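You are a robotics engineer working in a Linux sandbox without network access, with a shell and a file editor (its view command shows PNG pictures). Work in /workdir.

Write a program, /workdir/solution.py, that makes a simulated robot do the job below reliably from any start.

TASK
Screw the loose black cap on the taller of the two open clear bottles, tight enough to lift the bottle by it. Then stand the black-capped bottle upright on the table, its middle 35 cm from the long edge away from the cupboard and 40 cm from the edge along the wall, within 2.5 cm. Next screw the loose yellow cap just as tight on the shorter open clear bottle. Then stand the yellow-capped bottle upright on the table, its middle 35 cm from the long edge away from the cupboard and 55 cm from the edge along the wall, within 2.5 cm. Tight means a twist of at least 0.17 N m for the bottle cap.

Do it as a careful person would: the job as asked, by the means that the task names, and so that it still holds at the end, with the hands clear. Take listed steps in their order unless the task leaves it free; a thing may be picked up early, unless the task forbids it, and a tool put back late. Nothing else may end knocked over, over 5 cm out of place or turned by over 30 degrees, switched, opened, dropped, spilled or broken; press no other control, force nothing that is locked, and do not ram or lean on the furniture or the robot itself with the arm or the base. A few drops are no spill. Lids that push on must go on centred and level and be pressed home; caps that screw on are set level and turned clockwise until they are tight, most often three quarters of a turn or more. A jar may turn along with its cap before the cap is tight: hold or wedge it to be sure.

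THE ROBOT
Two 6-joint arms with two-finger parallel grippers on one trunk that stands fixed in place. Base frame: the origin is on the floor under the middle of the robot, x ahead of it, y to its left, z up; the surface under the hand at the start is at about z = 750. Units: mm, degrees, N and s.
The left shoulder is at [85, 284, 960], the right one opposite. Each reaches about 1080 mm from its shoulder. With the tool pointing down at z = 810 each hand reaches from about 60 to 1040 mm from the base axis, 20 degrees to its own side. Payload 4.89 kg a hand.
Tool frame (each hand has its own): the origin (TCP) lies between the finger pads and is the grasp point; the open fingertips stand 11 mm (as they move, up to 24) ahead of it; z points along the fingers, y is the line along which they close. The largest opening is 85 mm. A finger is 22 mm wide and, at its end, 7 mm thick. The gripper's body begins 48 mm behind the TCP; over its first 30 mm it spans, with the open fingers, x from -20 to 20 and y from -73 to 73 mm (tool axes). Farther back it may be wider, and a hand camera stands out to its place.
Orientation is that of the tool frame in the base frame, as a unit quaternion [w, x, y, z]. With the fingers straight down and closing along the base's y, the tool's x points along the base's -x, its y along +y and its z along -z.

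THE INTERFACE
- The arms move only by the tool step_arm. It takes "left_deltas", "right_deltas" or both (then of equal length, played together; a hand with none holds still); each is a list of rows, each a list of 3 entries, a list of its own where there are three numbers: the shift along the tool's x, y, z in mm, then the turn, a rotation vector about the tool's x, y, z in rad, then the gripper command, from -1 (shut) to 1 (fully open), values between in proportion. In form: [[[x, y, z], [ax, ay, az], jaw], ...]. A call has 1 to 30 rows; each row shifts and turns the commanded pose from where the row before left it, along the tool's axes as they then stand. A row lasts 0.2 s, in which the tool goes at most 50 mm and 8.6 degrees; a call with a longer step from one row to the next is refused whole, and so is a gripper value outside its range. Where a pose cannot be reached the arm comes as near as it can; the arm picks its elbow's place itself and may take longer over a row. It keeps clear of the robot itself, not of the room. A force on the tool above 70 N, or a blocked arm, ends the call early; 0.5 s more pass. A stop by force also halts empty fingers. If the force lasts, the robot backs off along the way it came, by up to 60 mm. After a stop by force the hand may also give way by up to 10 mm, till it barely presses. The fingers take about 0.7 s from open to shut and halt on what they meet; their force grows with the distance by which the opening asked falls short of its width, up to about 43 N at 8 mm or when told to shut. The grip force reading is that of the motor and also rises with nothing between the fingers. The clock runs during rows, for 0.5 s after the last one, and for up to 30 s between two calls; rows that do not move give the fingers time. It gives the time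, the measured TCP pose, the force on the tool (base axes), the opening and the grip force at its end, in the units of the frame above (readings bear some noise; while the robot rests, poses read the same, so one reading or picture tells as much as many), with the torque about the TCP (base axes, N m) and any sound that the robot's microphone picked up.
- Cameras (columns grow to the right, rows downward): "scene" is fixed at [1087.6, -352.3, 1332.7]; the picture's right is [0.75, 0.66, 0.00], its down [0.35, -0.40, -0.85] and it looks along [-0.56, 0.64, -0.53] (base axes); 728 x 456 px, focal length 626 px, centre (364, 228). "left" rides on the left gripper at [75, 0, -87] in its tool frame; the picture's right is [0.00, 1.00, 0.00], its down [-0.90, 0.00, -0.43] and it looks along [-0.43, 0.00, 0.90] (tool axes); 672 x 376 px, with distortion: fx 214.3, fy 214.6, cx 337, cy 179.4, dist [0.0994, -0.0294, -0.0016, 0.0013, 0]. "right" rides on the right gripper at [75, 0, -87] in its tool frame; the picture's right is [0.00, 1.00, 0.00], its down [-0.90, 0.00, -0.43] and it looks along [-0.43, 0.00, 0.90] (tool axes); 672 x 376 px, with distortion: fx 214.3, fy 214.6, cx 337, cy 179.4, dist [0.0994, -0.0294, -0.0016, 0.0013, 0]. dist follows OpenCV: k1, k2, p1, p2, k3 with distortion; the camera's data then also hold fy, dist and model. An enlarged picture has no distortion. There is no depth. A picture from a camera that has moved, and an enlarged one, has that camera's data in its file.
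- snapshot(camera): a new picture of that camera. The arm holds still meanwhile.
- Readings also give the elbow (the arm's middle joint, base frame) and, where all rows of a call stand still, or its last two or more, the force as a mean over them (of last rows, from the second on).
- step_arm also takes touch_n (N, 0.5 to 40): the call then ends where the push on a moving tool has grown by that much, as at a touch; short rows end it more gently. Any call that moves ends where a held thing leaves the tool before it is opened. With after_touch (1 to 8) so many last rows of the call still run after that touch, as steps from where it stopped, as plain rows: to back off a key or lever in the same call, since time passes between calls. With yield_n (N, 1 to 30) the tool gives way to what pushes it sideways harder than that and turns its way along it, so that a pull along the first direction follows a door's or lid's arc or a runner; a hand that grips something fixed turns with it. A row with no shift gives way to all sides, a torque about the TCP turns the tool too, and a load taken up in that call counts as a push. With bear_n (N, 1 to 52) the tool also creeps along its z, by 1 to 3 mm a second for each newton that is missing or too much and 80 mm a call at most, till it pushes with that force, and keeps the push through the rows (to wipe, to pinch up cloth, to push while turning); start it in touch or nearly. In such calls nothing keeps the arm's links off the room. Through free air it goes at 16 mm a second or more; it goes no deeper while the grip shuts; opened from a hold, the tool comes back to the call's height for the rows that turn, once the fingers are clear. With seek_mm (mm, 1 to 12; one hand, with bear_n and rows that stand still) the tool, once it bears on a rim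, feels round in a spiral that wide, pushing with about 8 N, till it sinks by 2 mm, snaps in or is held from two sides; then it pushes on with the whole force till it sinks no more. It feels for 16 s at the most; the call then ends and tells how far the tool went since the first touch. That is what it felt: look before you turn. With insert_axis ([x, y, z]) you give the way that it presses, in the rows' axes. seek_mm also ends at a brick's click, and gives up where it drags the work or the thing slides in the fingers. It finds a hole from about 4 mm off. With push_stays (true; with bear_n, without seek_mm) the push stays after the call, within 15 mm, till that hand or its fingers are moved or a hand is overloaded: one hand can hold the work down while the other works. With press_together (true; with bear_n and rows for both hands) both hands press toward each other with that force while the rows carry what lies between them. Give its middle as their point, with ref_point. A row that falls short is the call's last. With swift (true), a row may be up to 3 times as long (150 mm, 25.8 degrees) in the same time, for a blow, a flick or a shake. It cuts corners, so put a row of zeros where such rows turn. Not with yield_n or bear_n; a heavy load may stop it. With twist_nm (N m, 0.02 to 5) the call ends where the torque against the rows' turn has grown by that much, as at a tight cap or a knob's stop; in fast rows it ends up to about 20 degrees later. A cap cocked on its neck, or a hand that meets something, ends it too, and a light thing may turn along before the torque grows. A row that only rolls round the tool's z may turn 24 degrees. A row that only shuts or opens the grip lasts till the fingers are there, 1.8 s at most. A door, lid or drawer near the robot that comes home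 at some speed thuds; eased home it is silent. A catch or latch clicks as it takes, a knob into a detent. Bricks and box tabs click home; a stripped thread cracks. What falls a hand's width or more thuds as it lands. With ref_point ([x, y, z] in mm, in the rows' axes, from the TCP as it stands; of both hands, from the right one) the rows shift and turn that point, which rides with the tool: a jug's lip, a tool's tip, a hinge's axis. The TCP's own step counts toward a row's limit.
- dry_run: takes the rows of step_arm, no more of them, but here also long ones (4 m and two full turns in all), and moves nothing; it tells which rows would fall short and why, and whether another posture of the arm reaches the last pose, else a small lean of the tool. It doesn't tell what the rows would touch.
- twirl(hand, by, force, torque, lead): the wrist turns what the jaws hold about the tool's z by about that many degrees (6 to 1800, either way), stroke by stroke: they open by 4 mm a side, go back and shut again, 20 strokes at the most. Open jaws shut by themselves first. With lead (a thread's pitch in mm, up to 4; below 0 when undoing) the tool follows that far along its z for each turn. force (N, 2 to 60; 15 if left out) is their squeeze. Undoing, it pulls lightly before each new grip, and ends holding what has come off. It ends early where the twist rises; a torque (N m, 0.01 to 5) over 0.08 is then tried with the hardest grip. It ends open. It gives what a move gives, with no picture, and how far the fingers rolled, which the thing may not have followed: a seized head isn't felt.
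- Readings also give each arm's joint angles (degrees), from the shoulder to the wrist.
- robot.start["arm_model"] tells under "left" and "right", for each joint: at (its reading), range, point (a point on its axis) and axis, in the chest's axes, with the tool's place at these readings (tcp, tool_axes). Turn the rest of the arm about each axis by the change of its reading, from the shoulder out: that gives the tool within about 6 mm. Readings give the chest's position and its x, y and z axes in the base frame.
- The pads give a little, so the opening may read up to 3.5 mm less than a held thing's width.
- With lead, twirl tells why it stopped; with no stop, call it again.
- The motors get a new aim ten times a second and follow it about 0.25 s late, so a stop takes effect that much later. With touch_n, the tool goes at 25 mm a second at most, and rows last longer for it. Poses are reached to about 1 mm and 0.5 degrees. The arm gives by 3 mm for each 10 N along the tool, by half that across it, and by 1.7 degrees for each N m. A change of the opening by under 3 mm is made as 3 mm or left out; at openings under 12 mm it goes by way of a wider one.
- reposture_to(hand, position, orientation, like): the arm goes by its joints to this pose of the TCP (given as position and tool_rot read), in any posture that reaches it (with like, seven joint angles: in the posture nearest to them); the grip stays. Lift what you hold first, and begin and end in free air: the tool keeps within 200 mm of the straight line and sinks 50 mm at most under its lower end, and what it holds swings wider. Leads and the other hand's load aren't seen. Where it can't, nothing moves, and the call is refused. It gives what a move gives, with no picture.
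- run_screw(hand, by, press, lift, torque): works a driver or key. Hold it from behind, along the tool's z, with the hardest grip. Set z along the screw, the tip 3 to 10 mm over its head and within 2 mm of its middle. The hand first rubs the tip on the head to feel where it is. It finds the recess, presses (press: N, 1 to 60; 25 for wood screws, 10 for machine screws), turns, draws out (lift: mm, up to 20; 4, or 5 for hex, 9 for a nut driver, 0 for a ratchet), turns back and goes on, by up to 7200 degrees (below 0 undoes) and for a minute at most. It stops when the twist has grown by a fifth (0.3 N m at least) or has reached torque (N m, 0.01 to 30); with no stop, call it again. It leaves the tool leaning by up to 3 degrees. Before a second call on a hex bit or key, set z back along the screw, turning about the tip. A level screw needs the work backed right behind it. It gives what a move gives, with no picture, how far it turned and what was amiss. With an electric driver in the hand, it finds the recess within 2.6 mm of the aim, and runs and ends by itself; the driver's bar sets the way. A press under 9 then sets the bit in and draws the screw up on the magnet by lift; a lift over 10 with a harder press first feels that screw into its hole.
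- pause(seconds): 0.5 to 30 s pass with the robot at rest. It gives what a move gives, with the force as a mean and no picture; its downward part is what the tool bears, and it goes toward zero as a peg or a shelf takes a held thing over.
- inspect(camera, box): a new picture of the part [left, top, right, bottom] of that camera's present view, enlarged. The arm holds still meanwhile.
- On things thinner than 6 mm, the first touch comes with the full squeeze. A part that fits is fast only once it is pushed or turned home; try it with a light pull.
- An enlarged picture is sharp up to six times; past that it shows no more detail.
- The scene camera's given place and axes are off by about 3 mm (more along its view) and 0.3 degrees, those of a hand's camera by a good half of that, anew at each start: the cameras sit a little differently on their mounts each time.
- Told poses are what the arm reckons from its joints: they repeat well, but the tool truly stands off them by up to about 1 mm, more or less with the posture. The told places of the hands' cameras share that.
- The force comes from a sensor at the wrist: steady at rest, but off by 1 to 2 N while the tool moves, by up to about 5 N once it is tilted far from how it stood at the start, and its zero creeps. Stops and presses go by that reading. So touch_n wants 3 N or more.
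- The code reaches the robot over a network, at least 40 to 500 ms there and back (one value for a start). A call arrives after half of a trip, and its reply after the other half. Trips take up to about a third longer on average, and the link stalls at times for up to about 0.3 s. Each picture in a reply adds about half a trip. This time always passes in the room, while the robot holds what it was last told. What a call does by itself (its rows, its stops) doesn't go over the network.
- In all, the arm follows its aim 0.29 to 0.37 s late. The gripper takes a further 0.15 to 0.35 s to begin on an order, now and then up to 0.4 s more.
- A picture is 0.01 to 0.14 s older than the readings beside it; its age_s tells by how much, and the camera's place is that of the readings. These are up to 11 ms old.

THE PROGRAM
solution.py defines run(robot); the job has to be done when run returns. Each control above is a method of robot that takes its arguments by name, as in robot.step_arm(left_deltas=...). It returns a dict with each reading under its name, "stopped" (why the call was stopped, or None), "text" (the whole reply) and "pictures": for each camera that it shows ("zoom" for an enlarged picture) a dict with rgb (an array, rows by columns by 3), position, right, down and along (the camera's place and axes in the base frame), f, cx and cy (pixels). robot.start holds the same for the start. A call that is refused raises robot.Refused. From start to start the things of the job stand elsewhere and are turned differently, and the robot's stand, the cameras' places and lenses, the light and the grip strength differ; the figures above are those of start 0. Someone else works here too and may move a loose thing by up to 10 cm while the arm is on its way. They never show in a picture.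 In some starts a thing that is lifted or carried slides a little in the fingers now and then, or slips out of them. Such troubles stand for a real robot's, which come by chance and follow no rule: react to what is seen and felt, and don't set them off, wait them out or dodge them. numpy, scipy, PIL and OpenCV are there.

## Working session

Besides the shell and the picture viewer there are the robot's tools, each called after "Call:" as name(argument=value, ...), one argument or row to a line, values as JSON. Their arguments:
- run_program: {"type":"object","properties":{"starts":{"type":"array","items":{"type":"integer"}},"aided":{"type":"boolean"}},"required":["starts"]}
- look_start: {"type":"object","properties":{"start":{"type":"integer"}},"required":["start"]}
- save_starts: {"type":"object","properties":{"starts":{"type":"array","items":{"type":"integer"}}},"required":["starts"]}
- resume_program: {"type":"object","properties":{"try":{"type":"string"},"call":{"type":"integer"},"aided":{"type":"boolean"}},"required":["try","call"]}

Start 0 reads:
time_s: 0.0
left_position: [567.7, 376.1, 1064.0]
left_tool_rot: [-0.001, -0.001, 1.0, 0.0]
left_wrist_force: [0.0, 0.0, 0.0]
left_torque: [0.0, 0.0, 0.0]
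left_gripper_width: 85.1
left_grip_force: 0.0
left_joint angles: [-10.3, 1.1, 0.0, 100.5, 101.5, 90.0, -10.2]
left_elbow: [68.9, 414.9, 1385.0]
right_position: [556.2, -66.0, 1074.3]
right_tool_rot: [0.0, 0.0, 1.0, 0.0]
right_wrist_force: [0.0, 0.0, 0.0]
right_torque: [0.0, 0.0, 0.0]
right_gripper_width: 85.1
right_grip_force: 0.1
right_joint angles: [22.8, 14.5, 0.0, 83.5, 98.1, 90.0, 22.8]
right_elbow: [155.2, -372.0, 1371.0]
chest position: [0.0, 0.1, 960.0]
chest axes: [[1.0, 0.0, 0.0], [0.0, 1.0, 0.0], [0.0, 0.0, 1.0]]
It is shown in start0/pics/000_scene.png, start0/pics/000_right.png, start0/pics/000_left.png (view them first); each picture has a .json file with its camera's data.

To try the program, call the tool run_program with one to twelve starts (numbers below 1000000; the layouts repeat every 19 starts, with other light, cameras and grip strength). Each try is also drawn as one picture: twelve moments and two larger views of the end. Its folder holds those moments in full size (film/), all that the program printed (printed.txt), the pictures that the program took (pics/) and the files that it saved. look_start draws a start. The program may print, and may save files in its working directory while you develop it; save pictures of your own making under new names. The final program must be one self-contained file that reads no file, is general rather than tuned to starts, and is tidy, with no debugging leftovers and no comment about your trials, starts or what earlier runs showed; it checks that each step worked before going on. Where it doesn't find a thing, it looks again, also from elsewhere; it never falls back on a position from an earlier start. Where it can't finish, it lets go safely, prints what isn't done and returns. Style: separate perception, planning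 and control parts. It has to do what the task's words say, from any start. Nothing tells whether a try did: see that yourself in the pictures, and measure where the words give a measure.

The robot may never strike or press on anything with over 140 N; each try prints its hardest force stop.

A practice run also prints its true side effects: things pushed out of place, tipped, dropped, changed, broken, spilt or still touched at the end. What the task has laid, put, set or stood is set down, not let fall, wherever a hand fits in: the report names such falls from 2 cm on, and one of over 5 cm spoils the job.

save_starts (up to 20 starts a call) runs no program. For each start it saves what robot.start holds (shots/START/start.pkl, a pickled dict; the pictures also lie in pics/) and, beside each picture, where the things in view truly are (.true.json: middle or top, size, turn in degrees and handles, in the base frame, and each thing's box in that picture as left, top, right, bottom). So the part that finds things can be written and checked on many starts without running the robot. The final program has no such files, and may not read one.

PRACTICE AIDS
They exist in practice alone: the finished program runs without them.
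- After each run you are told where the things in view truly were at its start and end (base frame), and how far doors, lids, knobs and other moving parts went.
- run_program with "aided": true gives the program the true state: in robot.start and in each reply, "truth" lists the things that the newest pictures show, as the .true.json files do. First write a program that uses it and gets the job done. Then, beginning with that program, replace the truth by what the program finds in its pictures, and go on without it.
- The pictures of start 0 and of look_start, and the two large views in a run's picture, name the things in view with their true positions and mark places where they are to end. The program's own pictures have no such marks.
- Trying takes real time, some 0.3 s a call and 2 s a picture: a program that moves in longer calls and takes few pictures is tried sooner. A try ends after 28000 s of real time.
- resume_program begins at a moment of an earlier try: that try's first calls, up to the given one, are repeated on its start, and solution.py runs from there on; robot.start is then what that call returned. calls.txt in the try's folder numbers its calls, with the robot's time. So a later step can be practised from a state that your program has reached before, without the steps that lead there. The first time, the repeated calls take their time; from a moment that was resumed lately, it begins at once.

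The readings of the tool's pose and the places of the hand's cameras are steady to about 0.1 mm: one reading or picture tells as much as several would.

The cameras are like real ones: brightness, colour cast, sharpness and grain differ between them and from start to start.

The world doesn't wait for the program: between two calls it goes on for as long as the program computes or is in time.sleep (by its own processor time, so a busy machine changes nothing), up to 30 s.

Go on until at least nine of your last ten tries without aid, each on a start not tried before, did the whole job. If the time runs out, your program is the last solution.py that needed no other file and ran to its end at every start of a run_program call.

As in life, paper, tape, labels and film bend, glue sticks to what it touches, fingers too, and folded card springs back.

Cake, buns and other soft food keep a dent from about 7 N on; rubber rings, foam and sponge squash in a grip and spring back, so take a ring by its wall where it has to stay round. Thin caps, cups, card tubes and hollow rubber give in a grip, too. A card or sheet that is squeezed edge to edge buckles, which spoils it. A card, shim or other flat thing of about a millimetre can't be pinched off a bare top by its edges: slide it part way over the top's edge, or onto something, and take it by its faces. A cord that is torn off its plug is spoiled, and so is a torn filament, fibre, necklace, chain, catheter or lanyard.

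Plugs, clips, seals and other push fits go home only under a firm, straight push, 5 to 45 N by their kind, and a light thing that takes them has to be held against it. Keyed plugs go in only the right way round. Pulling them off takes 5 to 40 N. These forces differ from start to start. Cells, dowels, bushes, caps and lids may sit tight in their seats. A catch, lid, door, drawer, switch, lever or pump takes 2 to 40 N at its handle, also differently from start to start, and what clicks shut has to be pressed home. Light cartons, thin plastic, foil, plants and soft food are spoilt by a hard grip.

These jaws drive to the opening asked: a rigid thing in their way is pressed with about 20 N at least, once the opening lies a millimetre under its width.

```bash
cd /workdir; ls -laR . | head -50; cat start0/pics/*.json; nproc; python3 -V; pip list 2>/dev/null | head -50
```

```text
.:
total 16
drwxr-xr-x  4 agent agent 4096 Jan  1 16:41 .
drwxr-xr-x 22 root  root  4096 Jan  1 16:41 ..
drwxr-xr-x  2 agent agent 4096 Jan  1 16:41 pics
drwxr-xr-x  3 agent agent 4096 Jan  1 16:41 start0

./pics:
total 8
drwxr-xr-x 2 agent agent 4096 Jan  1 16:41 .
drwxr-xr-x 4 agent agent 4096 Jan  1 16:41 ..

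./start0:
total 12
drwxr-xr-x 3 agent agent 4096 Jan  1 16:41 .
drwxr-xr-x 4 agent agent 4096 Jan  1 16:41 ..
drwxr-xr-x 2 agent agent 4096 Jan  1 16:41 pics

./start0/pics:
total 1044
drwxr-xr-x 2 agent agent   4096 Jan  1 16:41 .
drwxr-xr-x 3 agent agent   4096 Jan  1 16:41 ..
-rw-r--r-- 1 agent agent    274 Jan  1  1970 000_left.json
-rw-r--r-- 1 agent agent 279550 Jan  1  1970 000_left.png
-rw-r--r-- 1 agent agent    274 Jan  1  1970 000_right.json
-rw-r--r-- 1 agent agent 285915 Jan  1  1970 000_right.png
-rw-r--r-- 1 agent agent    196 Jan  1  1970 000_scene.json
-rw-r--r-- 1 agent agent 475376 Jan  1  1970 000_scene.png
{"position": [492.8, 376.5, 1151.8], "right": [-0.0013, 1.0, -0.0011], "down": [0.9034, 0.0016, 0.4288], "along": [0.4288, -0.0004, -0.9034], "f": 214.3, "cx": 337.0, "cy": 179.4, "fy": 214.6, "dist": [0.0994, -0.0294, -0.0016, 0.0013, 0], "model": "radial", "age_s": 0.032}{"position": [480.7, -66.0, 1161.9], "right": [-0.0003, 1.0, -0.0008], "down": [0.9026, 0.0006, 0.4305], "along": [0.4305, -0.0006, -0.9026], "f": 214.3, "cx": 337.0, "cy": 179.4, "fy": 214.6, "dist": [0.0994, -0.0294, -0.0016, 0.0013, 0], "model": "radial", "age_s": 0.049}{"position": [1087.6, -352.3, 1332.7], "right": [0.7509, 0.6605, 0.0], "down": [0.3519, -0.4001, -0.8462], "along": [-0.5589, 0.6354, -0.5329], "f": 626.4, "cx": 364.0, "cy": 228.0, "age_s": 0.04}2
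Python 3.13.15
```

View /workdir/start0/pics/000_scene.png

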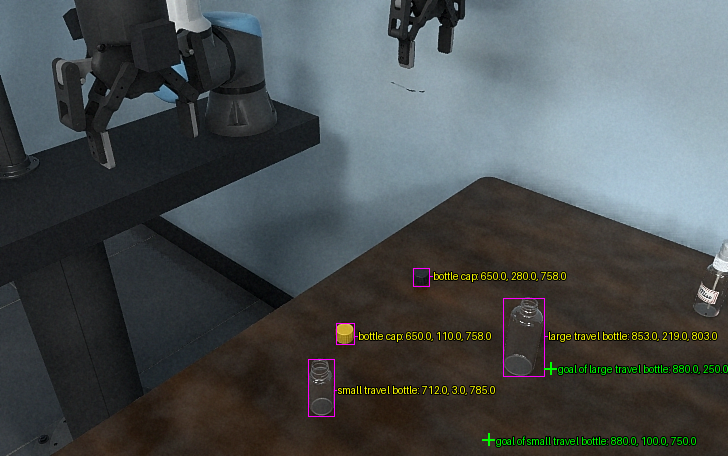

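View /workdir/start0/pics/000_right.png

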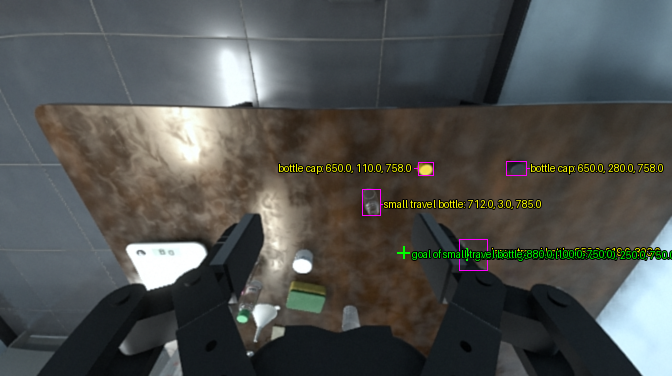

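View /workdir/start0/pics/000_left.png

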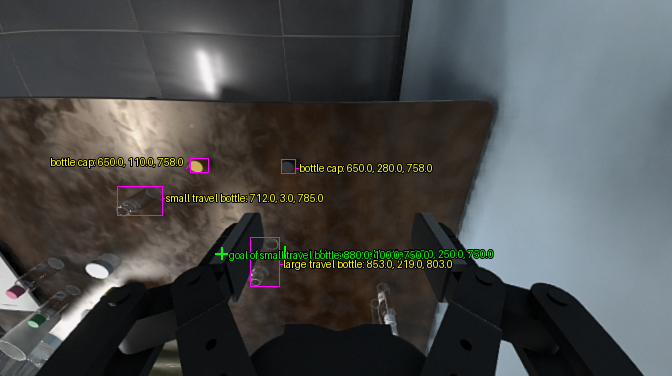

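Call:
save_starts(
  starts=[0,1,2,3,4,5,6,7,8,9,10,11,12,13,14,15,16,17,18],
)

```text
shots/0: start.pkl, pics/000_scene.true.json, pics/000_right.true.json, pics/000_left.true.json
shots/1: start.pkl, pics/000_scene.true.json, pics/000_right.true.json, pics/000_left.true.json
shots/2: start.pkl, pics/000_scene.true.json, pics/000_right.true.json, pics/000_left.true.json
shots/3: start.pkl, pics/000_scene.true.json, pics/000_right.true.json, pics/000_left.true.json
shots/4: start.pkl, pics/000_scene.true.json, pics/000_right.true.json, pics/000_left.true.json
shots/5: start.pkl, pics/000_scene.true.json, pics/000_right.true.json, pics/000_left.true.json
shots/6: start.pkl, pics/000_scene.true.json, pics/000_right.true.json, pics/000_left.true.json
shots/7: start.pkl, pics/000_scene.true.json, pics/000_right.true.json, pics/000_left.true.json
shots/8: start.pkl, pics/000_scene.true.json, pics/000_right.true.json, pics/000_left.true.json
shots/9: start.pkl, pics/000_scene.true.json, pics/000_right.true.json, pics/000_left.true.json
shots/10: start.pkl, pics/000_scene.true.json, pics/000_right.true.json, pics/000_left.true.json
shots/11: start.pkl, pics/000_scene.true.json, pics/000_right.true.json, pics/000_left.true.json
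shots/12: start.pkl, pics/000_scene.true.json, pics/000_right.true.json, pics/000_left.true.json
shots/13: start.pkl, pics/000_scene.true.json, pics/000_right.true.json, pics/000_left.true.json
shots/14: start.pkl, pics/000_scene.true.json, pics/000_right.true.json, pics/000_left.true.json
shots/15: start.pkl, pics/000_scene.true.json, pics/000_right.true.json, pics/000_left.true.json
shots/16: start.pkl, pics/000_scene.true.json, pics/000_right.true.json, pics/000_left.true.json
shots/17: start.pkl, pics/000_scene.true.json, pics/000_right.true.json, pics/000_left.true.json
shots/18: start.pkl, pics/000_scene.true.json, pics/000_right.true.json, pics/000_left.true.json
```

```bash
cd /workdir; python3 -c "
import numpy, scipy, cv2, PIL; print(numpy.__version__, scipy.__version__, cv2.__version__, PIL.__version__)
try:
    import matplotlib; print('mpl')
except Exception as e: print(e)
try:
    import torch; print('torch')
except Exception as e: print(e)
try:
    import sklearn; print('sk')
except Exception as e: print(e)
"; free -g; which gcc g++ cc; ls shots/0 shots/0/pics; cat shots/0/pics/*.true.json
```

```text
2.3.5 1.16.1 4.12.0 12.3.0
No module named 'matplotlib'
No module named 'torch'
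No module named 'sklearn'
               total        used        free      shared  buff/cache   available
Mem:               3           0           3           0           0           3
Swap:              0           0           0
shots/0:
pics
start.pkl

shots/0/pics:
000_left.json
000_left.png
000_left.true.json
000_right.json
000_right.png
000_right.true.json
000_scene.json
000_scene.png
000_scene.true.json
{"time_s": 0.0, "things": [{"name": "large travel bottle", "centre": [853.0, 219.0, 803.0], "size": [40.0, 40.0, 106.0], "yaw": 122.0, "tilt": 0, "foot_top_z": [750.0, 855.0], "box": [250, 237, 279, 286]}, {"name": "table top", "top": [1000.0, 25.0, 750.0], "size": [890.0, 1210.0], "yaw": 0.0}, {"name": "small travel bottle", "centre": [712.0, 3.0, 785.0], "size": [29.0, 29.0, 70.0], "yaw": -39.0, "tilt": 0, "foot_top_z": [750.0, 820.0], "box": [117, 186, 162, 215]}, {"name": "bottle cap", "centre": [650.0, 280.0, 758.0], "size": [24.0, 24.0, 16.0], "yaw": 0.0, "tilt": 0, "foot_top_z": [750.0, 766.0], "box": [281, 159, 295, 173]}, {"name": "bottle cap", "centre": [650.0, 110.0, 758.0], "size": [24.0, 24.0, 16.0], "yaw": 0.0, "tilt": 0, "foot_top_z": [750.0, 766.0], "box": [190, 158, 208, 172]}]}{"time_s": 0.0, "things": [{"name": "large travel bottle", "centre": [853.0, 219.0, 803.0], "size": [40.0, 40.0, 106.0], "yaw": 122.0, "tilt": 0, "foot_top_z": [750.0, 855.0], "box": [459, 239, 487, 270]}, {"name": "table top", "top": [1000.0, 25.0, 750.0], "size": [890.0, 1210.0], "yaw": 0.0}, {"name": "small travel bottle", "centre": [712.0, 3.0, 785.0], "size": [29.0, 29.0, 70.0], "yaw": -39.0, "tilt": 0, "foot_top_z": [750.0, 820.0], "box": [362, 189, 380, 215]}, {"name": "bottle cap", "centre": [650.0, 280.0, 758.0], "size": [24.0, 24.0, 16.0], "yaw": 0.0, "tilt": 0,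 "foot_top_z": [750.0, 766.0], "box": [506, 161, 526, 175]}, {"name": "bottle cap", "centre": [650.0, 110.0, 758.0], "size": [24.0, 24.0, 16.0], "yaw": 0.0, "tilt": 0, "foot_top_z": [750.0, 766.0], "box": [418, 162, 433, 175]}]}{"time_s": 0.0, "things": [{"name": "large travel bottle", "centre": [853.0, 219.0, 803.0], "size": [40.0, 40.0, 106.0], "yaw": 122.0, "tilt": 0, "foot_top_z": [750.0, 855.0], "box": [503, 298, 544, 376]}, {"name": "table top", "top": [1000.0, 25.0, 750.0], "size": [890.0, 1210.0], "yaw": 0.0}, {"name": "small travel bottle", "centre": [712.0, 3.0, 785.0], "size": [29.0, 29.0, 70.0], "yaw": -39.0, "tilt": 0, "foot_top_z": [750.0, 820.0], "box": [308, 359, 334, 416]}, {"name": "bottle cap", "centre": [650.0, 280.0, 758.0], "size": [24.0, 24.0, 16.0], "yaw": 0.0, "tilt": 0, "foot_top_z": [750.0, 766.0], "box": [413, 268, 429, 286]}, {"name": "bottle cap", "centre": [650.0, 110.0, 758.0], "size": [24.0, 24.0, 16.0], "yaw": 0.0, "tilt": 0, "foot_top_z": [750.0, 766.0], "box": [336, 323, 354, 344]}]}which: no gcc in (/usr/local/sbin:/usr/local/bin:/usr/sbin:/usr/bin:/sbin:/bin)
which: no g++ in (/usr/local/sbin:/usr/local/bin:/usr/sbin:/usr/bin:/sbin:/bin)
which: no cc in (/usr/local/sbin:/usr/local/bin:/usr/sbin:/usr/bin:/sbin:/bin)
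```

```bash
cd /workdir; python3 -c "
import pickle, json, numpy as np
s=pickle.load(open('shots/0/start.pkl','rb'))
for k,v in s.items():
    if k=='pictures':
        for c,p in v.items(): print(c,{a:(b.shape if a=='rgb' else b) for a,b in p.items()})
    else: print(k,repr(v))
for i in range(19):
    s=pickle.load(open(f'shots/{i}/start.pkl','rb'))
    T={}
    for c in ['scene','left','right']:
        for t in json.load(open(f'shots/{i}/pics/000_{c}.true.json'))['things']:
            T[(t['name'],tuple(t.get('centre',t.get('top'))))]=t
    print(i,s['left_position'],s['right_position'],s['pictures']['scene']['position'], s['chest position'])
    for k,t in T.items(): print('    ',k,t['size'],t['yaw'],t.get('tilt'))
"
```

```text
stopped None
text 'time_s: 0.0\nleft_position: [567.7, 376.1, 1064.0]\nleft_tool_rot: [-0.001, -0.001, 1.0, 0.0]\nleft_wrist_force: [0.0, 0.0, 0.0]\nleft_torque: [0.0, 0.0, 0.0]\nleft_gripper_width: 85.1\nleft_grip_force: 0.0\nleft_joint angles: [-10.3, 1.1, 0.0, 100.5, 101.5, 90.0, -10.2]\nleft_elbow: [68.9, 414.9, 1385.0]\nright_position: [556.2, -66.0, 1074.3]\nright_tool_rot: [0.0, 0.0, 1.0, 0.0]\nright_wrist_force: [0.0, 0.0, 0.0]\nright_torque: [0.0, 0.0, 0.0]\nright_gripper_width: 85.1\nright_grip_force: 0.1\nright_joint angles: [22.8, 14.5, 0.0, 83.5, 98.1, 90.0, 22.8]\nright_elbow: [155.2, -372.0, 1371.0]\nchest position: [0.0, 0.1, 960.0]\nchest axes: [[1.0, 0.0, 0.0], [0.0, 1.0, 0.0], [0.0, 0.0, 1.0]]'
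time_s 0.0
left_position [567.7, 376.1, 1064.0]
left_tool_rot [-0.001, -0.001, 1.0, 0.0]
left_wrist_force [0.0, 0.0, 0.0]
left_torque [0.0, 0.0, 0.0]
left_gripper_width 85.1
left_grip_force 0.0
left_joint angles [-10.3, 1.1, 0.0, 100.5, 101.5, 90.0, -10.2]
left_elbow [68.9, 414.9, 1385.0]
right_position [556.2, -66.0, 1074.3]
right_tool_rot [0.0, 0.0, 1.0, 0.0]
right_wrist_force [0.0, 0.0, 0.0]
right_torque [0.0, 0.0, 0.0]
right_gripper_width 85.1
right_grip_force 0.1
right_joint angles [22.8, 14.5, 0.0, 83.5, 98.1, 90.0, 22.8]
right_elbow [155.2, -372.0, 1371.0]
chest position [0.0, 0.1, 960.0]
chest axes [[1.0, 0.0, 0.0], [0.0, 1.0, 0.0], [0.0, 0.0, 1.0]]
scene {'position': array([1087.6, -352.3, 1332.7]), 'right': array([0.7509, 0.6605, 0.    ]), 'down': array([ 0.3519, -0.4001, -0.8462]), 'along': array([-0.5589,  0.6354, -0.5329]), 'f': 626.4, 'cx': 364.0, 'cy': 228.0, 'age_s': 0.04, 'rgb': (456, 728, 3)}
right {'position': array([ 480.7,  -66. , 1161.9]), 'right': array([-3.e-04,  1.e+00, -8.e-04]), 'down': array([9.026e-01, 6.000e-04, 4.305e-01]), 'along': array([ 4.305e-01, -6.000e-04, -9.026e-01]), 'f': 214.3, 'cx': 337.0, 'cy': 179.4, 'fy': 214.6, 'dist': array([ 0.0994, -0.0294, -0.0016,  0.0013,  0.    ]), 'model': 'radial', 'age_s': 0.049, 'rgb': (376, 672, 3)}
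left {'position': array([ 492.8,  376.5, 1151.8]), 'right': array([-0.0013,  1.    , -0.0011]), 'down': array([0.9034, 0.0016, 0.4288]), 'along': array([ 4.288e-01, -4.000e-04, -9.034e-01]), 'f': 214.3, 'cx': 337.0, 'cy': 179.4, 'fy': 214.6, 'dist': array([ 0.0994, -0.0294, -0.0016,  0.0013,  0.    ]), 'model': 'radial', 'age_s': 0.032, 'rgb': (376, 672, 3)}
arm_model {'left': {'at': [-10.3, 1.1, 0.0, 100.49, 101.48, 90.04, -10.21], 'range': [[-170.0, 170.0], [-95.0, 112.0], [0.0, 0.0], [2.0, 164.0], [-66.0, 273.0], [-170.0, 170.0], [-175.0, 175.0]], 'point': [[60.0, 420.0, 0.0], [84.7, 284.2, 0.0], [84.7, 284.2, 0.0], [69.3, 414.6, 424.9], [447.1, 483.2, 346.2], [469.8, 358.3, 346.2], [568.0, 376.2, 246.0]], 'axis': [[0.0, 0.0, -1.0], [-0.1788, 0.9839, 0.0], [0.0, 0.0, 0.0], [-0.1788, 0.9839, 0.0], [0.1788, -0.9839, 0.0], [0.9839, 0.1788, -0.0019], [0.0019, -0.0003, 1.0]], 'slides': [False, False, False, False, False, False, False], 'tcp': [567.7, 376.2, 103.9], 'tool_axes': [[-1.0, -0.0016, 0.0019], [-0.0016, 1.0, 0.0003], [-0.0019, 0.0003, -1.0]]}, 'right': {'at': [22.79, 14.51, 0.0, 83.55, 98.07, 89.97, 22.78], 'range': [[-170.0, 170.0], [-95.0, 112.0], [0.0, 0.0], [2.0, 164.0], [-66.0, 273.0], [-170.0, 170.0], [-175.0, 175.0]], 'point': [[60.0, -420.0, 0.0], [6.6, -292.8, 0.0], [6.6, -292.8, 0.0], [155.5, -372.3, 411.4], [513.3, -222.0, 356.5], [464.1, -104.9, 356.5], [556.3, -66.1, 256.5]], 'axis': [[0.0, 0.0, 1.0], [-0.3873, 0.9219, 0.0], [0.0, 0.0, 0.0], [-0.3873, 0.9219, 0.0], [0.3873, -0.9219, 0.0], [-0.9219, -0.3873, -0.0002], [0.0, 0.0005, -1.0]], 'slides': [False, False, False, False, False, False, False], 'tcp': [556.3, -66.0, 114.5], 'tool_axes': [[-1.0, -0.0002, 0.0], [-0.0002, 1.0, 0.0005], [0.0, 0.0005, -1.0]]}}
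0 [567.7, 376.1, 1064.0] [556.2, -66.0, 1074.3] [1087.6 -352.3 1332.7] [0.0, 0.1, 960.0]
     ('large travel bottle', (853.0, 219.0, 803.0)) [40.0, 40.0, 106.0] 122.0 0
     ('table top', (1000.0, 25.0, 750.0)) [890.0, 1210.0] 0.0 None
     ('small travel bottle', (712.0, 3.0, 785.0)) [29.0, 29.0, 70.0] -39.0 0
     ('bottle cap', (650.0, 280.0, 758.0)) [24.0, 24.0, 16.0] 0.0 0
     ('bottle cap', (650.0, 110.0, 758.0)) [24.0, 24.0, 16.0] 0.0 0
1 [608.9, 358.9, 1003.9] [545.0, -129.8, 1084.7] [1048.  -378.2 1377.8] [0.1, 0.1, 960.0]
     ('large travel bottle', (754.0, 178.0, 803.0)) [40.0, 40.0, 106.0] -127.0 0
     ('table top', (950.0, -25.0, 750.0)) [890.0, 1210.0] 0.0 None
     ('small travel bottle', (803.0, -40.0, 785.0)) [29.0, 29.0, 70.0] -16.0 0
     ('bottle cap', (600.0, 230.0, 758.0)) [24.0, 24.0, 16.0] 0.0 0Traceback (most recent call last):
  File "<string>", line 15, in <module>
    for k,t in T.items(): print('    ',k,t['size'],t['yaw'],t.get('tilt'))
                                         ~^^^^^^^^
KeyError: 'size'
```

```bash
cd /workdir; mkdir -p dev; python3 -c "
import pickle, numpy as np
from PIL import Image, ImageDraw
for c in ['scene','left','right']:
  for part in range(2):
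    ims=[]
    for i in range(part*10,min(19,part*10+10)):
        s=pickle.load(open(f'shots/{i}/start.pkl','rb'))
        im=Image.fromarray(s['pictures'][c]['rgb']); ImageDraw.Draw(im).text((5,5),str(i),fill=(255,255,0)); ims.append(im)
    w,h=ims[0].size
    M=Image.new('RGB',(w*3,h*4))
    for j,im in enumerate(ims): M.paste(im,((j%3)*w,(j//3)*h))
    M.save(f'dev/m_{c}{part}.png')
"
```

```text
(no output)
```

```bash
cd /workdir; python3 -c "
import pickle, json, numpy as np
for i in range(19):
    s=pickle.load(open(f'shots/{i}/start.pkl','rb'))
    T={}
    for c in ['scene','left','right']:
        for t in json.load(open(f'shots/{i}/pics/000_{c}.true.json'))['things']:
            t.pop('box',None)
            T[(t['name'],tuple(t.get('centre',t.get('top',[]))))]=t
    print(i,s['left_position'],s['right_position'],s['pictures']['scene']['position'], s['chest position'])
    for k,t in T.items(): print('    ',k,t.get('size',t),t.get('yaw'),t.get('tilt'))
"
```

```text
0 [567.7, 376.1, 1064.0] [556.2, -66.0, 1074.3] [1087.6 -352.3 1332.7] [0.0, 0.1, 960.0]
     ('large travel bottle', (853.0, 219.0, 803.0)) [40.0, 40.0, 106.0] 122.0 0
     ('table top', (1000.0, 25.0, 750.0)) [890.0, 1210.0] 0.0 None
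     ('small travel bottle', (712.0, 3.0, 785.0)) [29.0, 29.0, 70.0] -39.0 0
     ('bottle cap', (650.0, 280.0, 758.0)) [24.0, 24.0, 16.0] 0.0 0
     ('bottle cap', (650.0, 110.0, 758.0)) [24.0, 24.0, 16.0] 0.0 0
1 [608.9, 358.9, 1003.9] [545.0, -129.8, 1084.7] [1048.  -378.2 1377.8] [0.1, 0.1, 960.0]
     ('large travel bottle', (754.0, 178.0, 803.0)) [40.0, 40.0, 106.0] -127.0 0
     ('table top', (950.0, -25.0, 750.0)) [890.0, 1210.0] 0.0 None
     ('small travel bottle', (803.0, -40.0, 785.0)) [29.0, 29.0, 70.0] -16.0 0
     ('bottle cap', (600.0, 230.0, 758.0)) [24.0, 24.0, 16.0] 0.0 0
     ('white spray button', (949.0, 446.0, 859.0)) {'name': 'white spray button', 'centre': [949.0, 446.0, 859.0], 'handles': [[949.0, 446.0, 864.0]], 'moves': 'slides', 'axis': [0.0, 0.0, -1.0], 'now': -0.0, 'shut_open': [0.0, 5.0]} None None
     ('bottle cap', (600.0, 60.0, 758.0)) [24.0, 24.0, 16.0] 0.0 0
     ('spray hood', (949.0, 446.0, 856.0)) [21.0, 21.0, 24.0] -25.0 0
     ('spray top', (949.0, 446.0, 803.0)) [24.0, 24.0, 93.0] -25.0 0
     ('slim spray bottle', (949.0, 446.0, 795.0)) [33.0, 33.0, 90.0] -25.0 0
     ('jar lid', (840.0, -200.0, 779.0)) [45.0, 44.0, 12.0] 0.0 0
     ('travel jar', (840.0, -200.0, 766.0)) [43.0, 43.0, 32.0] 0.0 0
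     ('bottle cap', (850.0, -330.0, 831.0)) [24.0, 24.0, 16.0] -85.0 0
2 [528.0, 364.2, 1061.2] [534.5, -170.8, 1016.2] [ 776.4 -434.6 1495.9] [0.1, -0.0, 960.0]
     ('large travel bottle', (694.0, 219.0, 803.0)) [40.0, 40.0, 106.0] -116.0 0
     ('table top', (1000.0, 25.0, 750.0)) [890.0, 1210.0] 0.0 None
     ('small travel bottle', (724.0, -21.0, 785.0)) [29.0, 29.0, 70.0] -159.0 0
     ('bottle cap', (650.0, 280.0, 758.0)) [24.0, 24.0, 16.0] 0.0 0
     ('bottle cap', (650.0, 110.0, 758.0)) [24.0, 24.0, 16.0] 0.0 0
     ('bottle cap', (900.0, -280.0, 831.0)) [24.0, 24.0, 16.0] -85.0 0
     ('jar lid', (890.0, -150.0, 779.0)) [45.0, 44.0, 12.0] 0.0 0
     ('travel jar', (890.0, -150.0, 766.0)) [43.0, 43.0, 32.0] 0.0 0
     ('medium travel bottle', (900.0, -280.0, 793.0)) [36.0, 36.0, 86.0] -85.0 0
3 [595.1, 341.7, 1093.2] [652.9, -161.2, 1049.6] [1307.  -379.6 1708.5] [-0.2, -0.2, 960.1]
     ('large travel bottle', (701.0, 175.0, 803.0)) [40.0, 40.0, 106.0] 23.0 0
     ('table top', (1000.0, -25.0, 750.0)) [890.0, 1210.0] 0.0 None
     ('small travel bottle', (829.0, -73.0, 785.0)) [29.0, 29.0, 70.0] 151.0 0
     ('bottle cap', (650.0, 230.0, 758.0)) [24.0, 24.0, 16.0] 0.0 0
     ('jar lid', (890.0, -200.0, 779.0)) [45.0, 44.0, 12.0] 0.0 0
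     ('bottle cap', (650.0, 60.0, 758.0)) [24.0, 24.0, 16.0] 0.0 0
     ('bottle cap', (900.0, -330.0, 831.0)) [24.0, 24.0, 16.0] -85.0 0
     ('travel jar', (890.0, -200.0, 766.0)) [43.0, 43.0, 32.0] 0.0 0
     ('medium travel bottle', (900.0, -330.0, 793.0)) [36.0, 36.0, 86.0] -85.0 0
     ('bottle cap', (990.0, -335.0, 831.0)) [24.0, 24.0, 16.0] -95.0 0
4 [626.4, 466.6, 1049.4] [553.3, -85.3, 1074.5] [1227.6 -233.  1435.3] [0.1, -0.1, 960.0]
     ('large travel bottle', (883.0, 234.0, 803.0)) [40.0, 40.0, 106.0] 157.0 0
     ('table top', (1050.0, 25.0, 750.0)) [890.0, 1210.0] 0.0 None
     ('small travel bottle', (877.0, 51.0, 785.0)) [29.0, 29.0, 70.0] -147.0 0
     ('bottle cap', (700.0, 280.0, 758.0)) [24.0, 24.0, 16.0] 0.0 0
     ('bottle cap', (700.0, 110.0, 758.0)) [24.0, 24.0, 16.0] 0.0 0
5 [657.2, 405.6, 1061.0] [580.0, -162.3, 1013.3] [1197.3 -670.8 1485.7] [-0.1, -0.0, 960.0]
     ('large travel bottle', (704.0, 171.0, 803.0)) [40.0, 40.0, 106.0] -61.0 0
     ('table top', (950.0, -25.0, 750.0)) [890.0, 1210.0] 0.0 None
     ('small travel bottle', (773.0, -33.0, 785.0)) [29.0, 29.0, 70.0] -23.0 0
     ('bottle cap', (600.0, 60.0, 758.0)) [24.0, 24.0, 16.0] 0.0 0
     ('jar lid', (840.0, -200.0, 779.0)) [45.0, 44.0, 12.0] 0.0 0
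     ('bottle cap', (600.0, 230.0, 758.0)) [24.0, 24.0, 16.0] 0.0 0
     ('white spray button', (949.0, 446.0, 859.0)) {'name': 'white spray button', 'centre': [949.0, 446.0, 859.0], 'handles': [[949.0, 446.0, 864.0]], 'moves': 'slides', 'axis': [0.0, 0.0, -1.0], 'now': -0.0, 'shut_open': [0.0, 5.0]} None None
     ('spray hood', (949.0, 446.0, 856.0)) [21.0, 21.0, 24.0] -25.0 0
     ('travel jar', (840.0, -200.0, 766.0)) [43.0, 43.0, 32.0] 0.0 0
     ('bottle cap', (850.0, -330.0, 831.0)) [24.0, 24.0, 16.0] -85.0 0
     ('spray top', (949.0, 446.0, 803.0)) [24.0, 24.0, 93.0] -25.0 0
     ('medium travel bottle', (850.0, -330.0, 793.0)) [36.0, 36.0, 86.0] -85.0 0
     ('slim spray bottle', (949.0, 446.0, 795.0)) [33.0, 33.0, 90.0] -25.0 0
     ('blue spray button', (1011.0, 436.0, 874.0)) {'name': 'blue spray button', 'centre': [1011.0, 436.0, 874.0], 'handles': [[1011.0, 436.0, 879.0]], 'moves': 'slides', 'axis': [0.0, 0.0, -1.0], 'now': -0.0, 'shut_open': [0.0, 5.0]} None None
     ('spray top', (1011.0, 436.0, 811.0)) [24.0, 24.0, 108.0] 20.0 0
     ('bottle cap', (940.0, -335.0, 831.0)) [24.0, 24.0, 16.0] -95.0 0
6 [551.9, 373.7, 1033.6] [533.8, -170.2, 1042.9] [1103.8 -558.9 1768.6] [-0.2, 0.0, 959.9]
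     ('large travel bottle', (754.0, 182.0, 803.0)) [40.0, 40.0, 106.0] 132.0 0
     ('table top', (1000.0, -25.0, 750.0)) [890.0, 1210.0] 0.0 None
     ('small travel bottle', (810.0, 1.0, 785.0)) [29.0, 29.0, 70.0] 111.0 0
     ('bottle cap', (650.0, 230.0, 758.0)) [24.0, 24.0, 16.0] 0.0 0
     ('bottle cap', (650.0, 60.0, 758.0)) [24.0, 24.0, 16.0] 0.0 0
     ('jar lid', (890.0, -200.0, 779.0)) [45.0, 44.0, 12.0] 0.0 0
7 [660.4, 422.7, 1041.2] [636.3, -170.5, 1035.1] [1260.  -236.7 1327.7] [0.1, 0.1, 959.9]
     ('large travel bottle', (771.0, 157.0, 803.0)) [40.0, 40.0, 106.0] 30.0 0
     ('table top', (1000.0, -25.0, 750.0)) [890.0, 1210.0] 0.0 None
     ('small travel bottle', (793.0, -16.0, 785.0)) [29.0, 29.0, 70.0] -172.0 0
     ('bottle cap', (650.0, 230.0, 758.0)) [24.0, 24.0, 16.0] 0.0 0
     ('bottle cap', (650.0, 60.0, 758.0)) [24.0, 24.0, 16.0] 0.0 0
     ('jar lid', (890.0, -200.0, 779.0)) [45.0, 44.0, 12.0] 0.0 0
     ('bottle cap', (900.0, -330.0, 831.0)) [24.0, 24.0, 16.0] -85.0 0
     ('travel jar', (890.0, -200.0, 766.0)) [43.0, 43.0, 32.0] 0.0 0
     ('white spray button', (999.0, 446.0, 859.0)) {'name': 'white spray button', 'centre': [999.0, 446.0, 859.0], 'handles': [[999.0, 446.0, 864.0]], 'moves': 'slides', 'axis': [0.0, 0.0, -1.0], 'now': -0.0, 'shut_open': [0.0, 5.0]} None None
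     ('spray hood', (999.0, 446.0, 856.0)) [21.0, 21.0, 24.0] -25.0 0
     ('medium travel bottle', (900.0, -330.0, 793.0)) [36.0, 36.0, 86.0] -85.0 0
     ('spray top', (999.0, 446.0, 803.0)) [24.0, 24.0, 93.0] -25.0 0
     ('slim spray bottle', (999.0, 446.0, 795.0)) [33.0, 33.0, 90.0] -25.0 0
     ('blue spray button', (1061.0, 436.0, 874.0)) {'name': 'blue spray button', 'centre': [1061.0, 436.0, 874.0], 'handles': [[1061.0, 436.0, 879.0]], 'moves': 'slides', 'axis': [0.0, 0.0, -1.0], 'now': -0.0, 'shut_open': [0.0, 5.0]} None None
     ('bottle cap', (990.0, -335.0, 831.0)) [24.0, 24.0, 16.0] -95.0 0
     ('spray top', (1061.0, 436.0, 811.0)) [24.0, 24.0, 108.0] 20.0 0
8 [676.8, 322.0, 1027.7] [631.0, -194.7, 1053.0] [1441.3 -424.8 1632.9] [-0.0, 0.1, 960.1]
     ('large travel bottle', (828.0, 160.0, 803.0)) [40.0, 40.0, 106.0] 55.0 0
     ('table top', (1050.0, -25.0, 750.0)) [890.0, 1210.0] 0.0 None
     ('small travel bottle', (789.0, -89.0, 785.0)) [29.0, 29.0, 70.0] 7.0 0
     ('bottle cap', (700.0, 230.0, 758.0)) [24.0, 24.0, 16.0] 0.0 0
     ('bottle cap', (700.0, 60.0, 758.0)) [24.0, 24.0, 16.0] 0.0 0
     ('bottle cap', (950.0, -330.0, 831.0)) [24.0, 24.0, 16.0] -85.0 0
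     ('jar lid', (940.0, -200.0, 779.0)) [45.0, 44.0, 12.0] 0.0 0
     ('travel jar', (940.0, -200.0, 766.0)) [43.0, 43.0, 32.0] 0.0 0
     ('white spray button', (1049.0, 446.0, 859.0)) {'name': 'white spray button', 'centre': [1049.0, 446.0, 859.0], 'handles': [[1049.0, 446.0, 864.0]], 'moves': 'slides', 'axis': [0.0, 0.0, -1.0], 'now': -0.0, 'shut_open': [0.0, 5.0]} None None
     ('spray hood', (1049.0, 446.0, 856.0)) [21.0, 21.0, 24.0] -25.0 0
     ('medium travel bottle', (950.0, -330.0, 793.0)) [36.0, 36.0, 86.0] -85.0 0
     ('spray top', (1049.0, 446.0, 803.0)) [24.0, 24.0, 93.0] -25.0 0
9 [690.5, 349.3, 1024.9] [570.1, -178.5, 1052.8] [1035.6 -277.2 1524.3] [-0.0, 0.0, 959.9]
     ('large travel bottle', (757.0, 162.0, 803.0)) [40.0, 40.0, 106.0] 88.0 0
     ('table top', (1000.0, 25.0, 750.0)) [890.0, 1210.0] 0.0 None
     ('small travel bottle', (805.0, -27.0, 785.0)) [29.0, 29.0, 70.0] -68.0 0
     ('bottle cap', (650.0, 280.0, 758.0)) [24.0, 24.0, 16.0] 0.0 0
     ('bottle cap', (650.0, 110.0, 758.0)) [24.0, 24.0, 16.0] 0.0 0
     ('white spray button', (999.0, 496.0, 859.0)) {'name': 'white spray button', 'centre': [999.0, 496.0, 859.0], 'handles': [[999.0, 496.0, 864.0]], 'moves': 'slides', 'axis': [0.0, 0.0, -1.0], 'now': -0.0, 'shut_open': [0.0, 5.0]} None None
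     ('spray hood', (999.0, 496.0, 856.0)) [21.0, 21.0, 24.0] -25.0 0
     ('spray top', (999.0, 496.0, 803.0)) [24.0, 24.0, 93.0] -25.0 0
     ('bottle cap', (900.0, -280.0, 831.0)) [24.0, 24.0, 16.0] -85.0 0
     ('slim spray bottle', (999.0, 496.0, 795.0)) [33.0, 33.0, 90.0] -25.0 0
     ('jar lid', (890.0, -150.0, 779.0)) [45.0, 44.0, 12.0] 0.0 0
     ('blue spray button', (1061.0, 486.0, 874.0)) {'name': 'blue spray button', 'centre': [1061.0, 486.0, 874.0], 'handles': [[1061.0, 486.0, 879.0]], 'moves': 'slides', 'axis': [0.0, 0.0, -1.0], 'now': -0.0, 'shut_open': [0.0, 5.0]} None None
     ('travel jar', (890.0, -150.0, 766.0)) [43.0, 43.0, 32.0] 0.0 0
     ('spray top', (1061.0, 486.0, 811.0)) [24.0, 24.0, 108.0] 20.0 0
     ('medium travel bottle', (900.0, -280.0, 793.0)) [36.0, 36.0, 86.0] -85.0 0
10 [659.0, 434.5, 1003.7] [544.5, -130.5, 1052.8] [1382.2 -444.8 1623.7] [0.0, -0.0, 960.0]
     ('large travel bottle', (750.0, 165.0, 803.0)) [40.0, 40.0, 106.0] 47.0 0
     ('table top', (1000.0, -25.0, 750.0)) [890.0, 1210.0] 0.0 None
     ('small travel bottle', (788.0, 32.0, 785.0)) [29.0, 29.0, 70.0] 103.0 0
     ('bottle cap', (650.0, 230.0, 758.0)) [24.0, 24.0, 16.0] 0.0 0
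     ('bottle cap', (650.0, 60.0, 758.0)) [24.0, 24.0, 16.0] 0.0 0
     ('white spray button', (999.0, 446.0, 859.0)) {'name': 'white spray button', 'centre': [999.0, 446.0, 859.0], 'handles': [[999.0, 446.0, 864.0]], 'moves': 'slides', 'axis': [0.0, 0.0, -1.0], 'now': -0.0, 'shut_open': [0.0, 5.0]} None None
     ('spray hood', (999.0, 446.0, 856.0)) [21.0, 21.0, 24.0] -25.0 0
     ('spray top', (999.0, 446.0, 803.0)) [24.0, 24.0, 93.0] -25.0 0
     ('slim spray bottle', (999.0, 446.0, 795.0)) [33.0, 33.0, 90.0] -25.0 0
     ('blue spray button', (1061.0, 436.0, 874.0)) {'name': 'blue spray button', 'centre': [1061.0, 436.0, 874.0], 'handles': [[1061.0, 436.0, 879.0]], 'moves': 'slides', 'axis': [0.0, 0.0, -1.0], 'now': -0.0, 'shut_open': [0.0, 5.0]} None None
     ('spray top', (1061.0, 436.0, 811.0)) [24.0, 24.0, 108.0] 20.0 0
     ('jar lid', (890.0, -200.0, 779.0)) [45.0, 44.0, 12.0] 0.0 0
11 [616.4, 387.8, 1038.5] [471.5, -48.0, 1102.1] [1276.9  -92.  1383.3] [0.1, -0.0, 960.0]
     ('large travel bottle', (798.0, 220.0, 803.0)) [40.0, 40.0, 106.0] 85.0 0
     ('table top', (1000.0, 25.0, 750.0)) [890.0, 1210.0] 0.0 None
     ('small travel bottle', (816.0, 74.0, 785.0)) [29.0, 29.0, 70.0] 32.0 0
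     ('bottle cap', (650.0, 280.0, 758.0)) [24.0, 24.0, 16.0] 0.0 0
     ('bottle cap', (650.0, 110.0, 758.0)) [24.0, 24.0, 16.0] 0.0 0
     ('spray top', (999.0, 496.0, 803.0)) [24.0, 24.0, 93.0] -25.0 0
12 [652.8, 345.9, 1076.4] [541.5, -145.5, 1050.9] [1258.5  383.8 1364.1] [-0.0, -0.2, 960.1]
     ('large travel bottle', (753.0, 174.0, 803.0)) [40.0, 40.0, 106.0] 96.0 0
     ('table top', (1000.0, 25.0, 750.0)) [890.0, 1210.0] 0.0 None
     ('small travel bottle', (786.0, 4.0, 785.0)) [29.0, 29.0, 70.0] 167.0 0
     ('bottle cap', (650.0, 280.0, 758.0)) [24.0, 24.0, 16.0] 0.0 0
     ('bottle cap', (650.0, 110.0, 758.0)) [24.0, 24.0, 16.0] 0.0 0
     ('white spray button', (999.0, 496.0, 859.0)) {'name': 'white spray button', 'centre': [999.0, 496.0, 859.0], 'handles': [[999.0, 496.0, 864.0]], 'moves': 'slides', 'axis': [0.0, 0.0, -1.0], 'now': -0.0, 'shut_open': [0.0, 5.0]} None None
     ('spray hood', (999.0, 496.0, 856.0)) [21.0, 21.0, 24.0] -25.0 0
     ('jar lid', (890.0, -150.0, 779.0)) [45.0, 44.0, 12.0] 0.0 0
     ('bottle cap', (900.0, -280.0, 831.0)) [24.0, 24.0, 16.0] -85.0 0
13 [651.0, 319.6, 1093.9] [666.6, -249.9, 1025.0] [1218.3 -294.5 1395.4] [-0.1, -0.1, 959.9]
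     ('large travel bottle', (802.0, 95.0, 803.0)) [40.0, 40.0, 106.0] 162.0 0
     ('small travel bottle', (734.0, -80.0, 785.0)) [29.0, 29.0, 70.0] 2.0 0
     ('bottle cap', (900.0, -330.0, 831.0)) [24.0, 24.0, 16.0] -85.0 0
     ('jar lid', (890.0, -200.0, 779.0)) [45.0, 44.0, 12.0] 0.0 0
     ('medium travel bottle', (900.0, -330.0, 793.0)) [36.0, 36.0, 86.0] -85.0 0
     ('bottle cap', (650.0, 230.0, 758.0)) [24.0, 24.0, 16.0] 0.0 0
     ('travel jar', (890.0, -200.0, 766.0)) [43.0, 43.0, 32.0] 0.0 0
     ('bottle cap', (990.0, -335.0, 831.0)) [24.0, 24.0, 16.0] -95.0 0
     ('bottle cap', (650.0, 60.0, 758.0)) [24.0, 24.0, 16.0] 0.0 0
     ('medium travel bottle', (990.0, -335.0, 793.0)) [36.0, 36.0, 86.0] -95.0 0
     ('white spray button', (999.0, 446.0, 859.0)) {'name': 'white spray button', 'centre': [999.0, 446.0, 859.0], 'handles': [[999.0, 446.0, 864.0]], 'moves': 'slides', 'axis': [0.0, 0.0, -1.0], 'now': -0.0, 'shut_open': [0.0, 5.0]} None None
     ('spray hood', (999.0, 446.0, 856.0)) [21.0, 21.0, 24.0] -25.0 0
     ('sponge', (1020.0, -200.0, 766.0)) {'name': 'sponge', 'centre': [1020.0, -200.0, 766.0], 'corners': [[1003.0, -149.0, 753.0], [979.0, -236.0, 753.0], [1037.0, -251.0, 753.0], [1061.0, -164.0, 779.0]], 'top_z': 782.0} None None
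     ('kitchen scale tare button', (854.0, -565.0, 769.0)) {'name': 'kitchen scale tare button', 'centre': [854.0, -565.0, 769.0], 'handles': [[854.0, -565.0, 771.0]], 'moves': 'slides', 'axis': [0.0, 0.0, -1.0], 'now': -0.0, 'shut_open': [0.0, 2.0]} None None
14 [598.9, 326.4, 1061.6] [545.0, -131.5, 1017.0] [1105.3 -339.9 1329.6] [-0.0, -0.1, 959.8]
     ('large travel bottle', (781.0, 130.0, 803.0)) [40.0, 40.0, 106.0] -27.0 0
     ('table top', (1000.0, -25.0, 750.0)) [890.0, 1210.0] 0.0 None
     ('small travel bottle', (680.0, 1.0, 785.0)) [29.0, 29.0, 70.0] 45.0 0
     ('bottle cap', (650.0, 230.0, 758.0)) [24.0, 24.0, 16.0] 0.0 0
     ('bottle cap', (650.0, 60.0, 758.0)) [24.0, 24.0, 16.0] 0.0 0
     ('jar lid', (890.0, -200.0, 779.0)) [45.0, 44.0, 12.0] 0.0 0
     ('travel jar', (890.0, -200.0, 766.0)) [43.0, 43.0, 32.0] 0.0 0
     ('bottle cap', (900.0, -330.0, 831.0)) [24.0, 24.0, 16.0] -85.0 0
15 [632.7, 316.2, 1076.4] [616.0, -162.8, 1064.1] [1316.5  405.4 1309.9] [0.1, 0.2, 960.0]
     ('large travel bottle', (818.0, 153.0, 803.0)) [40.0, 40.0, 106.0] 143.0 0
     ('table top', (1050.0, 25.0, 750.0)) [890.0, 1210.0] 0.0 None
     ('small travel bottle', (840.0, -41.0, 785.0)) [29.0, 29.0, 70.0] -89.0 0
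     ('bottle cap', (700.0, 280.0, 758.0)) [24.0, 24.0, 16.0] 0.0 0
     ('bottle cap', (700.0, 110.0, 758.0)) [24.0, 24.0, 16.0] 0.0 0
     ('bottle cap', (950.0, -280.0, 831.0)) [24.0, 24.0, 16.0] -85.0 0
     ('jar lid', (940.0, -150.0, 779.0)) [45.0, 44.0, 12.0] 0.0 0
     ('travel jar', (940.0, -150.0, 766.0)) [43.0, 43.0, 32.0] 0.0 0
     ('medium travel bottle', (950.0, -280.0, 793.0)) [36.0, 36.0, 86.0] -85.0 0
16 [676.3, 420.4, 1008.3] [544.7, -132.2, 1028.3] [1283.5  349.  1430.5] [-0.0, -0.0, 959.9]
     ('large travel bottle', (718.0, 196.0, 803.0)) [40.0, 40.0, 106.0] 37.0 0
     ('table top', (1000.0, -25.0, 750.0)) [890.0, 1210.0] 0.0 None
     ('small travel bottle', (707.0, -89.0, 785.0)) [29.0, 29.0, 70.0] -22.0 0
     ('bottle cap', (650.0, 230.0, 758.0)) [24.0, 24.0, 16.0] 0.0 0
     ('bottle cap', (650.0, 60.0, 758.0)) [24.0, 24.0, 16.0] 0.0 0
     ('spray top', (999.0, 446.0, 803.0)) [24.0, 24.0, 93.0] -25.0 0
     ('slim spray bottle', (999.0, 446.0, 795.0)) [33.0, 33.0, 90.0] -25.0 0
     ('jar lid', (890.0, -200.0, 779.0)) [45.0, 44.0, 12.0] 0.0 0
     ('tall spray bottle', (1061.0, 436.0, 803.0)) [40.0, 40.0, 106.0] 20.0 0
     ('travel jar', (890.0, -200.0, 766.0)) [43.0, 43.0, 32.0] 0.0 0
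17 [663.9, 363.4, 1091.9] [609.4, -221.6, 1054.7] [1261.3  180.  1417.2] [-0.1, -0.1, 960.2]
     ('large travel bottle', (673.0, 124.0, 803.0)) [40.0, 40.0, 106.0] 103.0 0
     ('table top', (1000.0, -25.0, 750.0)) [890.0, 1210.0] 0.0 None
     ('small travel bottle', (716.0, -48.0, 785.0)) [29.0, 29.0, 70.0] 118.0 0
     ('bottle cap', (650.0, 230.0, 758.0)) [24.0, 24.0, 16.0] 0.0 0
     ('bottle cap', (900.0, -330.0, 831.0)) [24.0, 24.0, 16.0] -85.0 0
     ('jar lid', (890.0, -200.0, 779.0)) [45.0, 44.0, 12.0] 0.0 0
     ('travel jar', (890.0, -200.0, 766.0)) [43.0, 43.0, 32.0] 0.0 0
     ('bottle cap', (650.0, 60.0, 758.0)) [24.0, 24.0, 16.0] 0.0 0
     ('medium travel bottle', (900.0, -330.0, 793.0)) [36.0, 36.0, 86.0] -85.0 0
     ('white spray button', (999.0, 446.0, 859.0)) {'name': 'white spray button', 'centre': [999.0, 446.0, 859.0], 'handles': [[999.0, 446.0, 864.0]], 'moves': 'slides', 'axis': [0.0, 0.0, -1.0], 'now': -0.0, 'shut_open': [0.0, 5.0]} None None
     ('spray hood', (999.0, 446.0, 856.0)) [21.0, 21.0, 24.0] -25.0 0
     ('spray top', (999.0, 446.0, 803.0)) [24.0, 24.0, 93.0] -25.0 0
18 [499.9, 357.5, 1045.3] [552.5, -94.4, 1016.4] [ 515.7 -572.9 1790.8] [0.0, -0.1, 960.1]
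     ('large travel bottle', (822.0, 240.0, 803.0)) [40.0, 40.0, 106.0] 56.0 0
     ('table top', (1000.0, 25.0, 750.0)) [890.0, 1210.0] 0.0 None
     ('small travel bottle', (790.0, -5.0, 785.0)) [29.0, 29.0, 70.0] -43.0 0
     ('bottle cap', (650.0, 280.0, 758.0)) [24.0, 24.0, 16.0] 0.0 0
     ('bottle cap', (650.0, 110.0, 758.0)) [24.0, 24.0, 16.0] 0.0 0
     ('jar lid', (890.0, -150.0, 779.0)) [45.0, 44.0, 12.0] 0.0 0
     ('travel jar', (890.0, -150.0, 766.0)) [43.0, 43.0, 32.0] 0.0 0
     ('bottle cap', (900.0, -280.0, 831.0)) [24.0, 24.0, 16.0] -85.0 0
```

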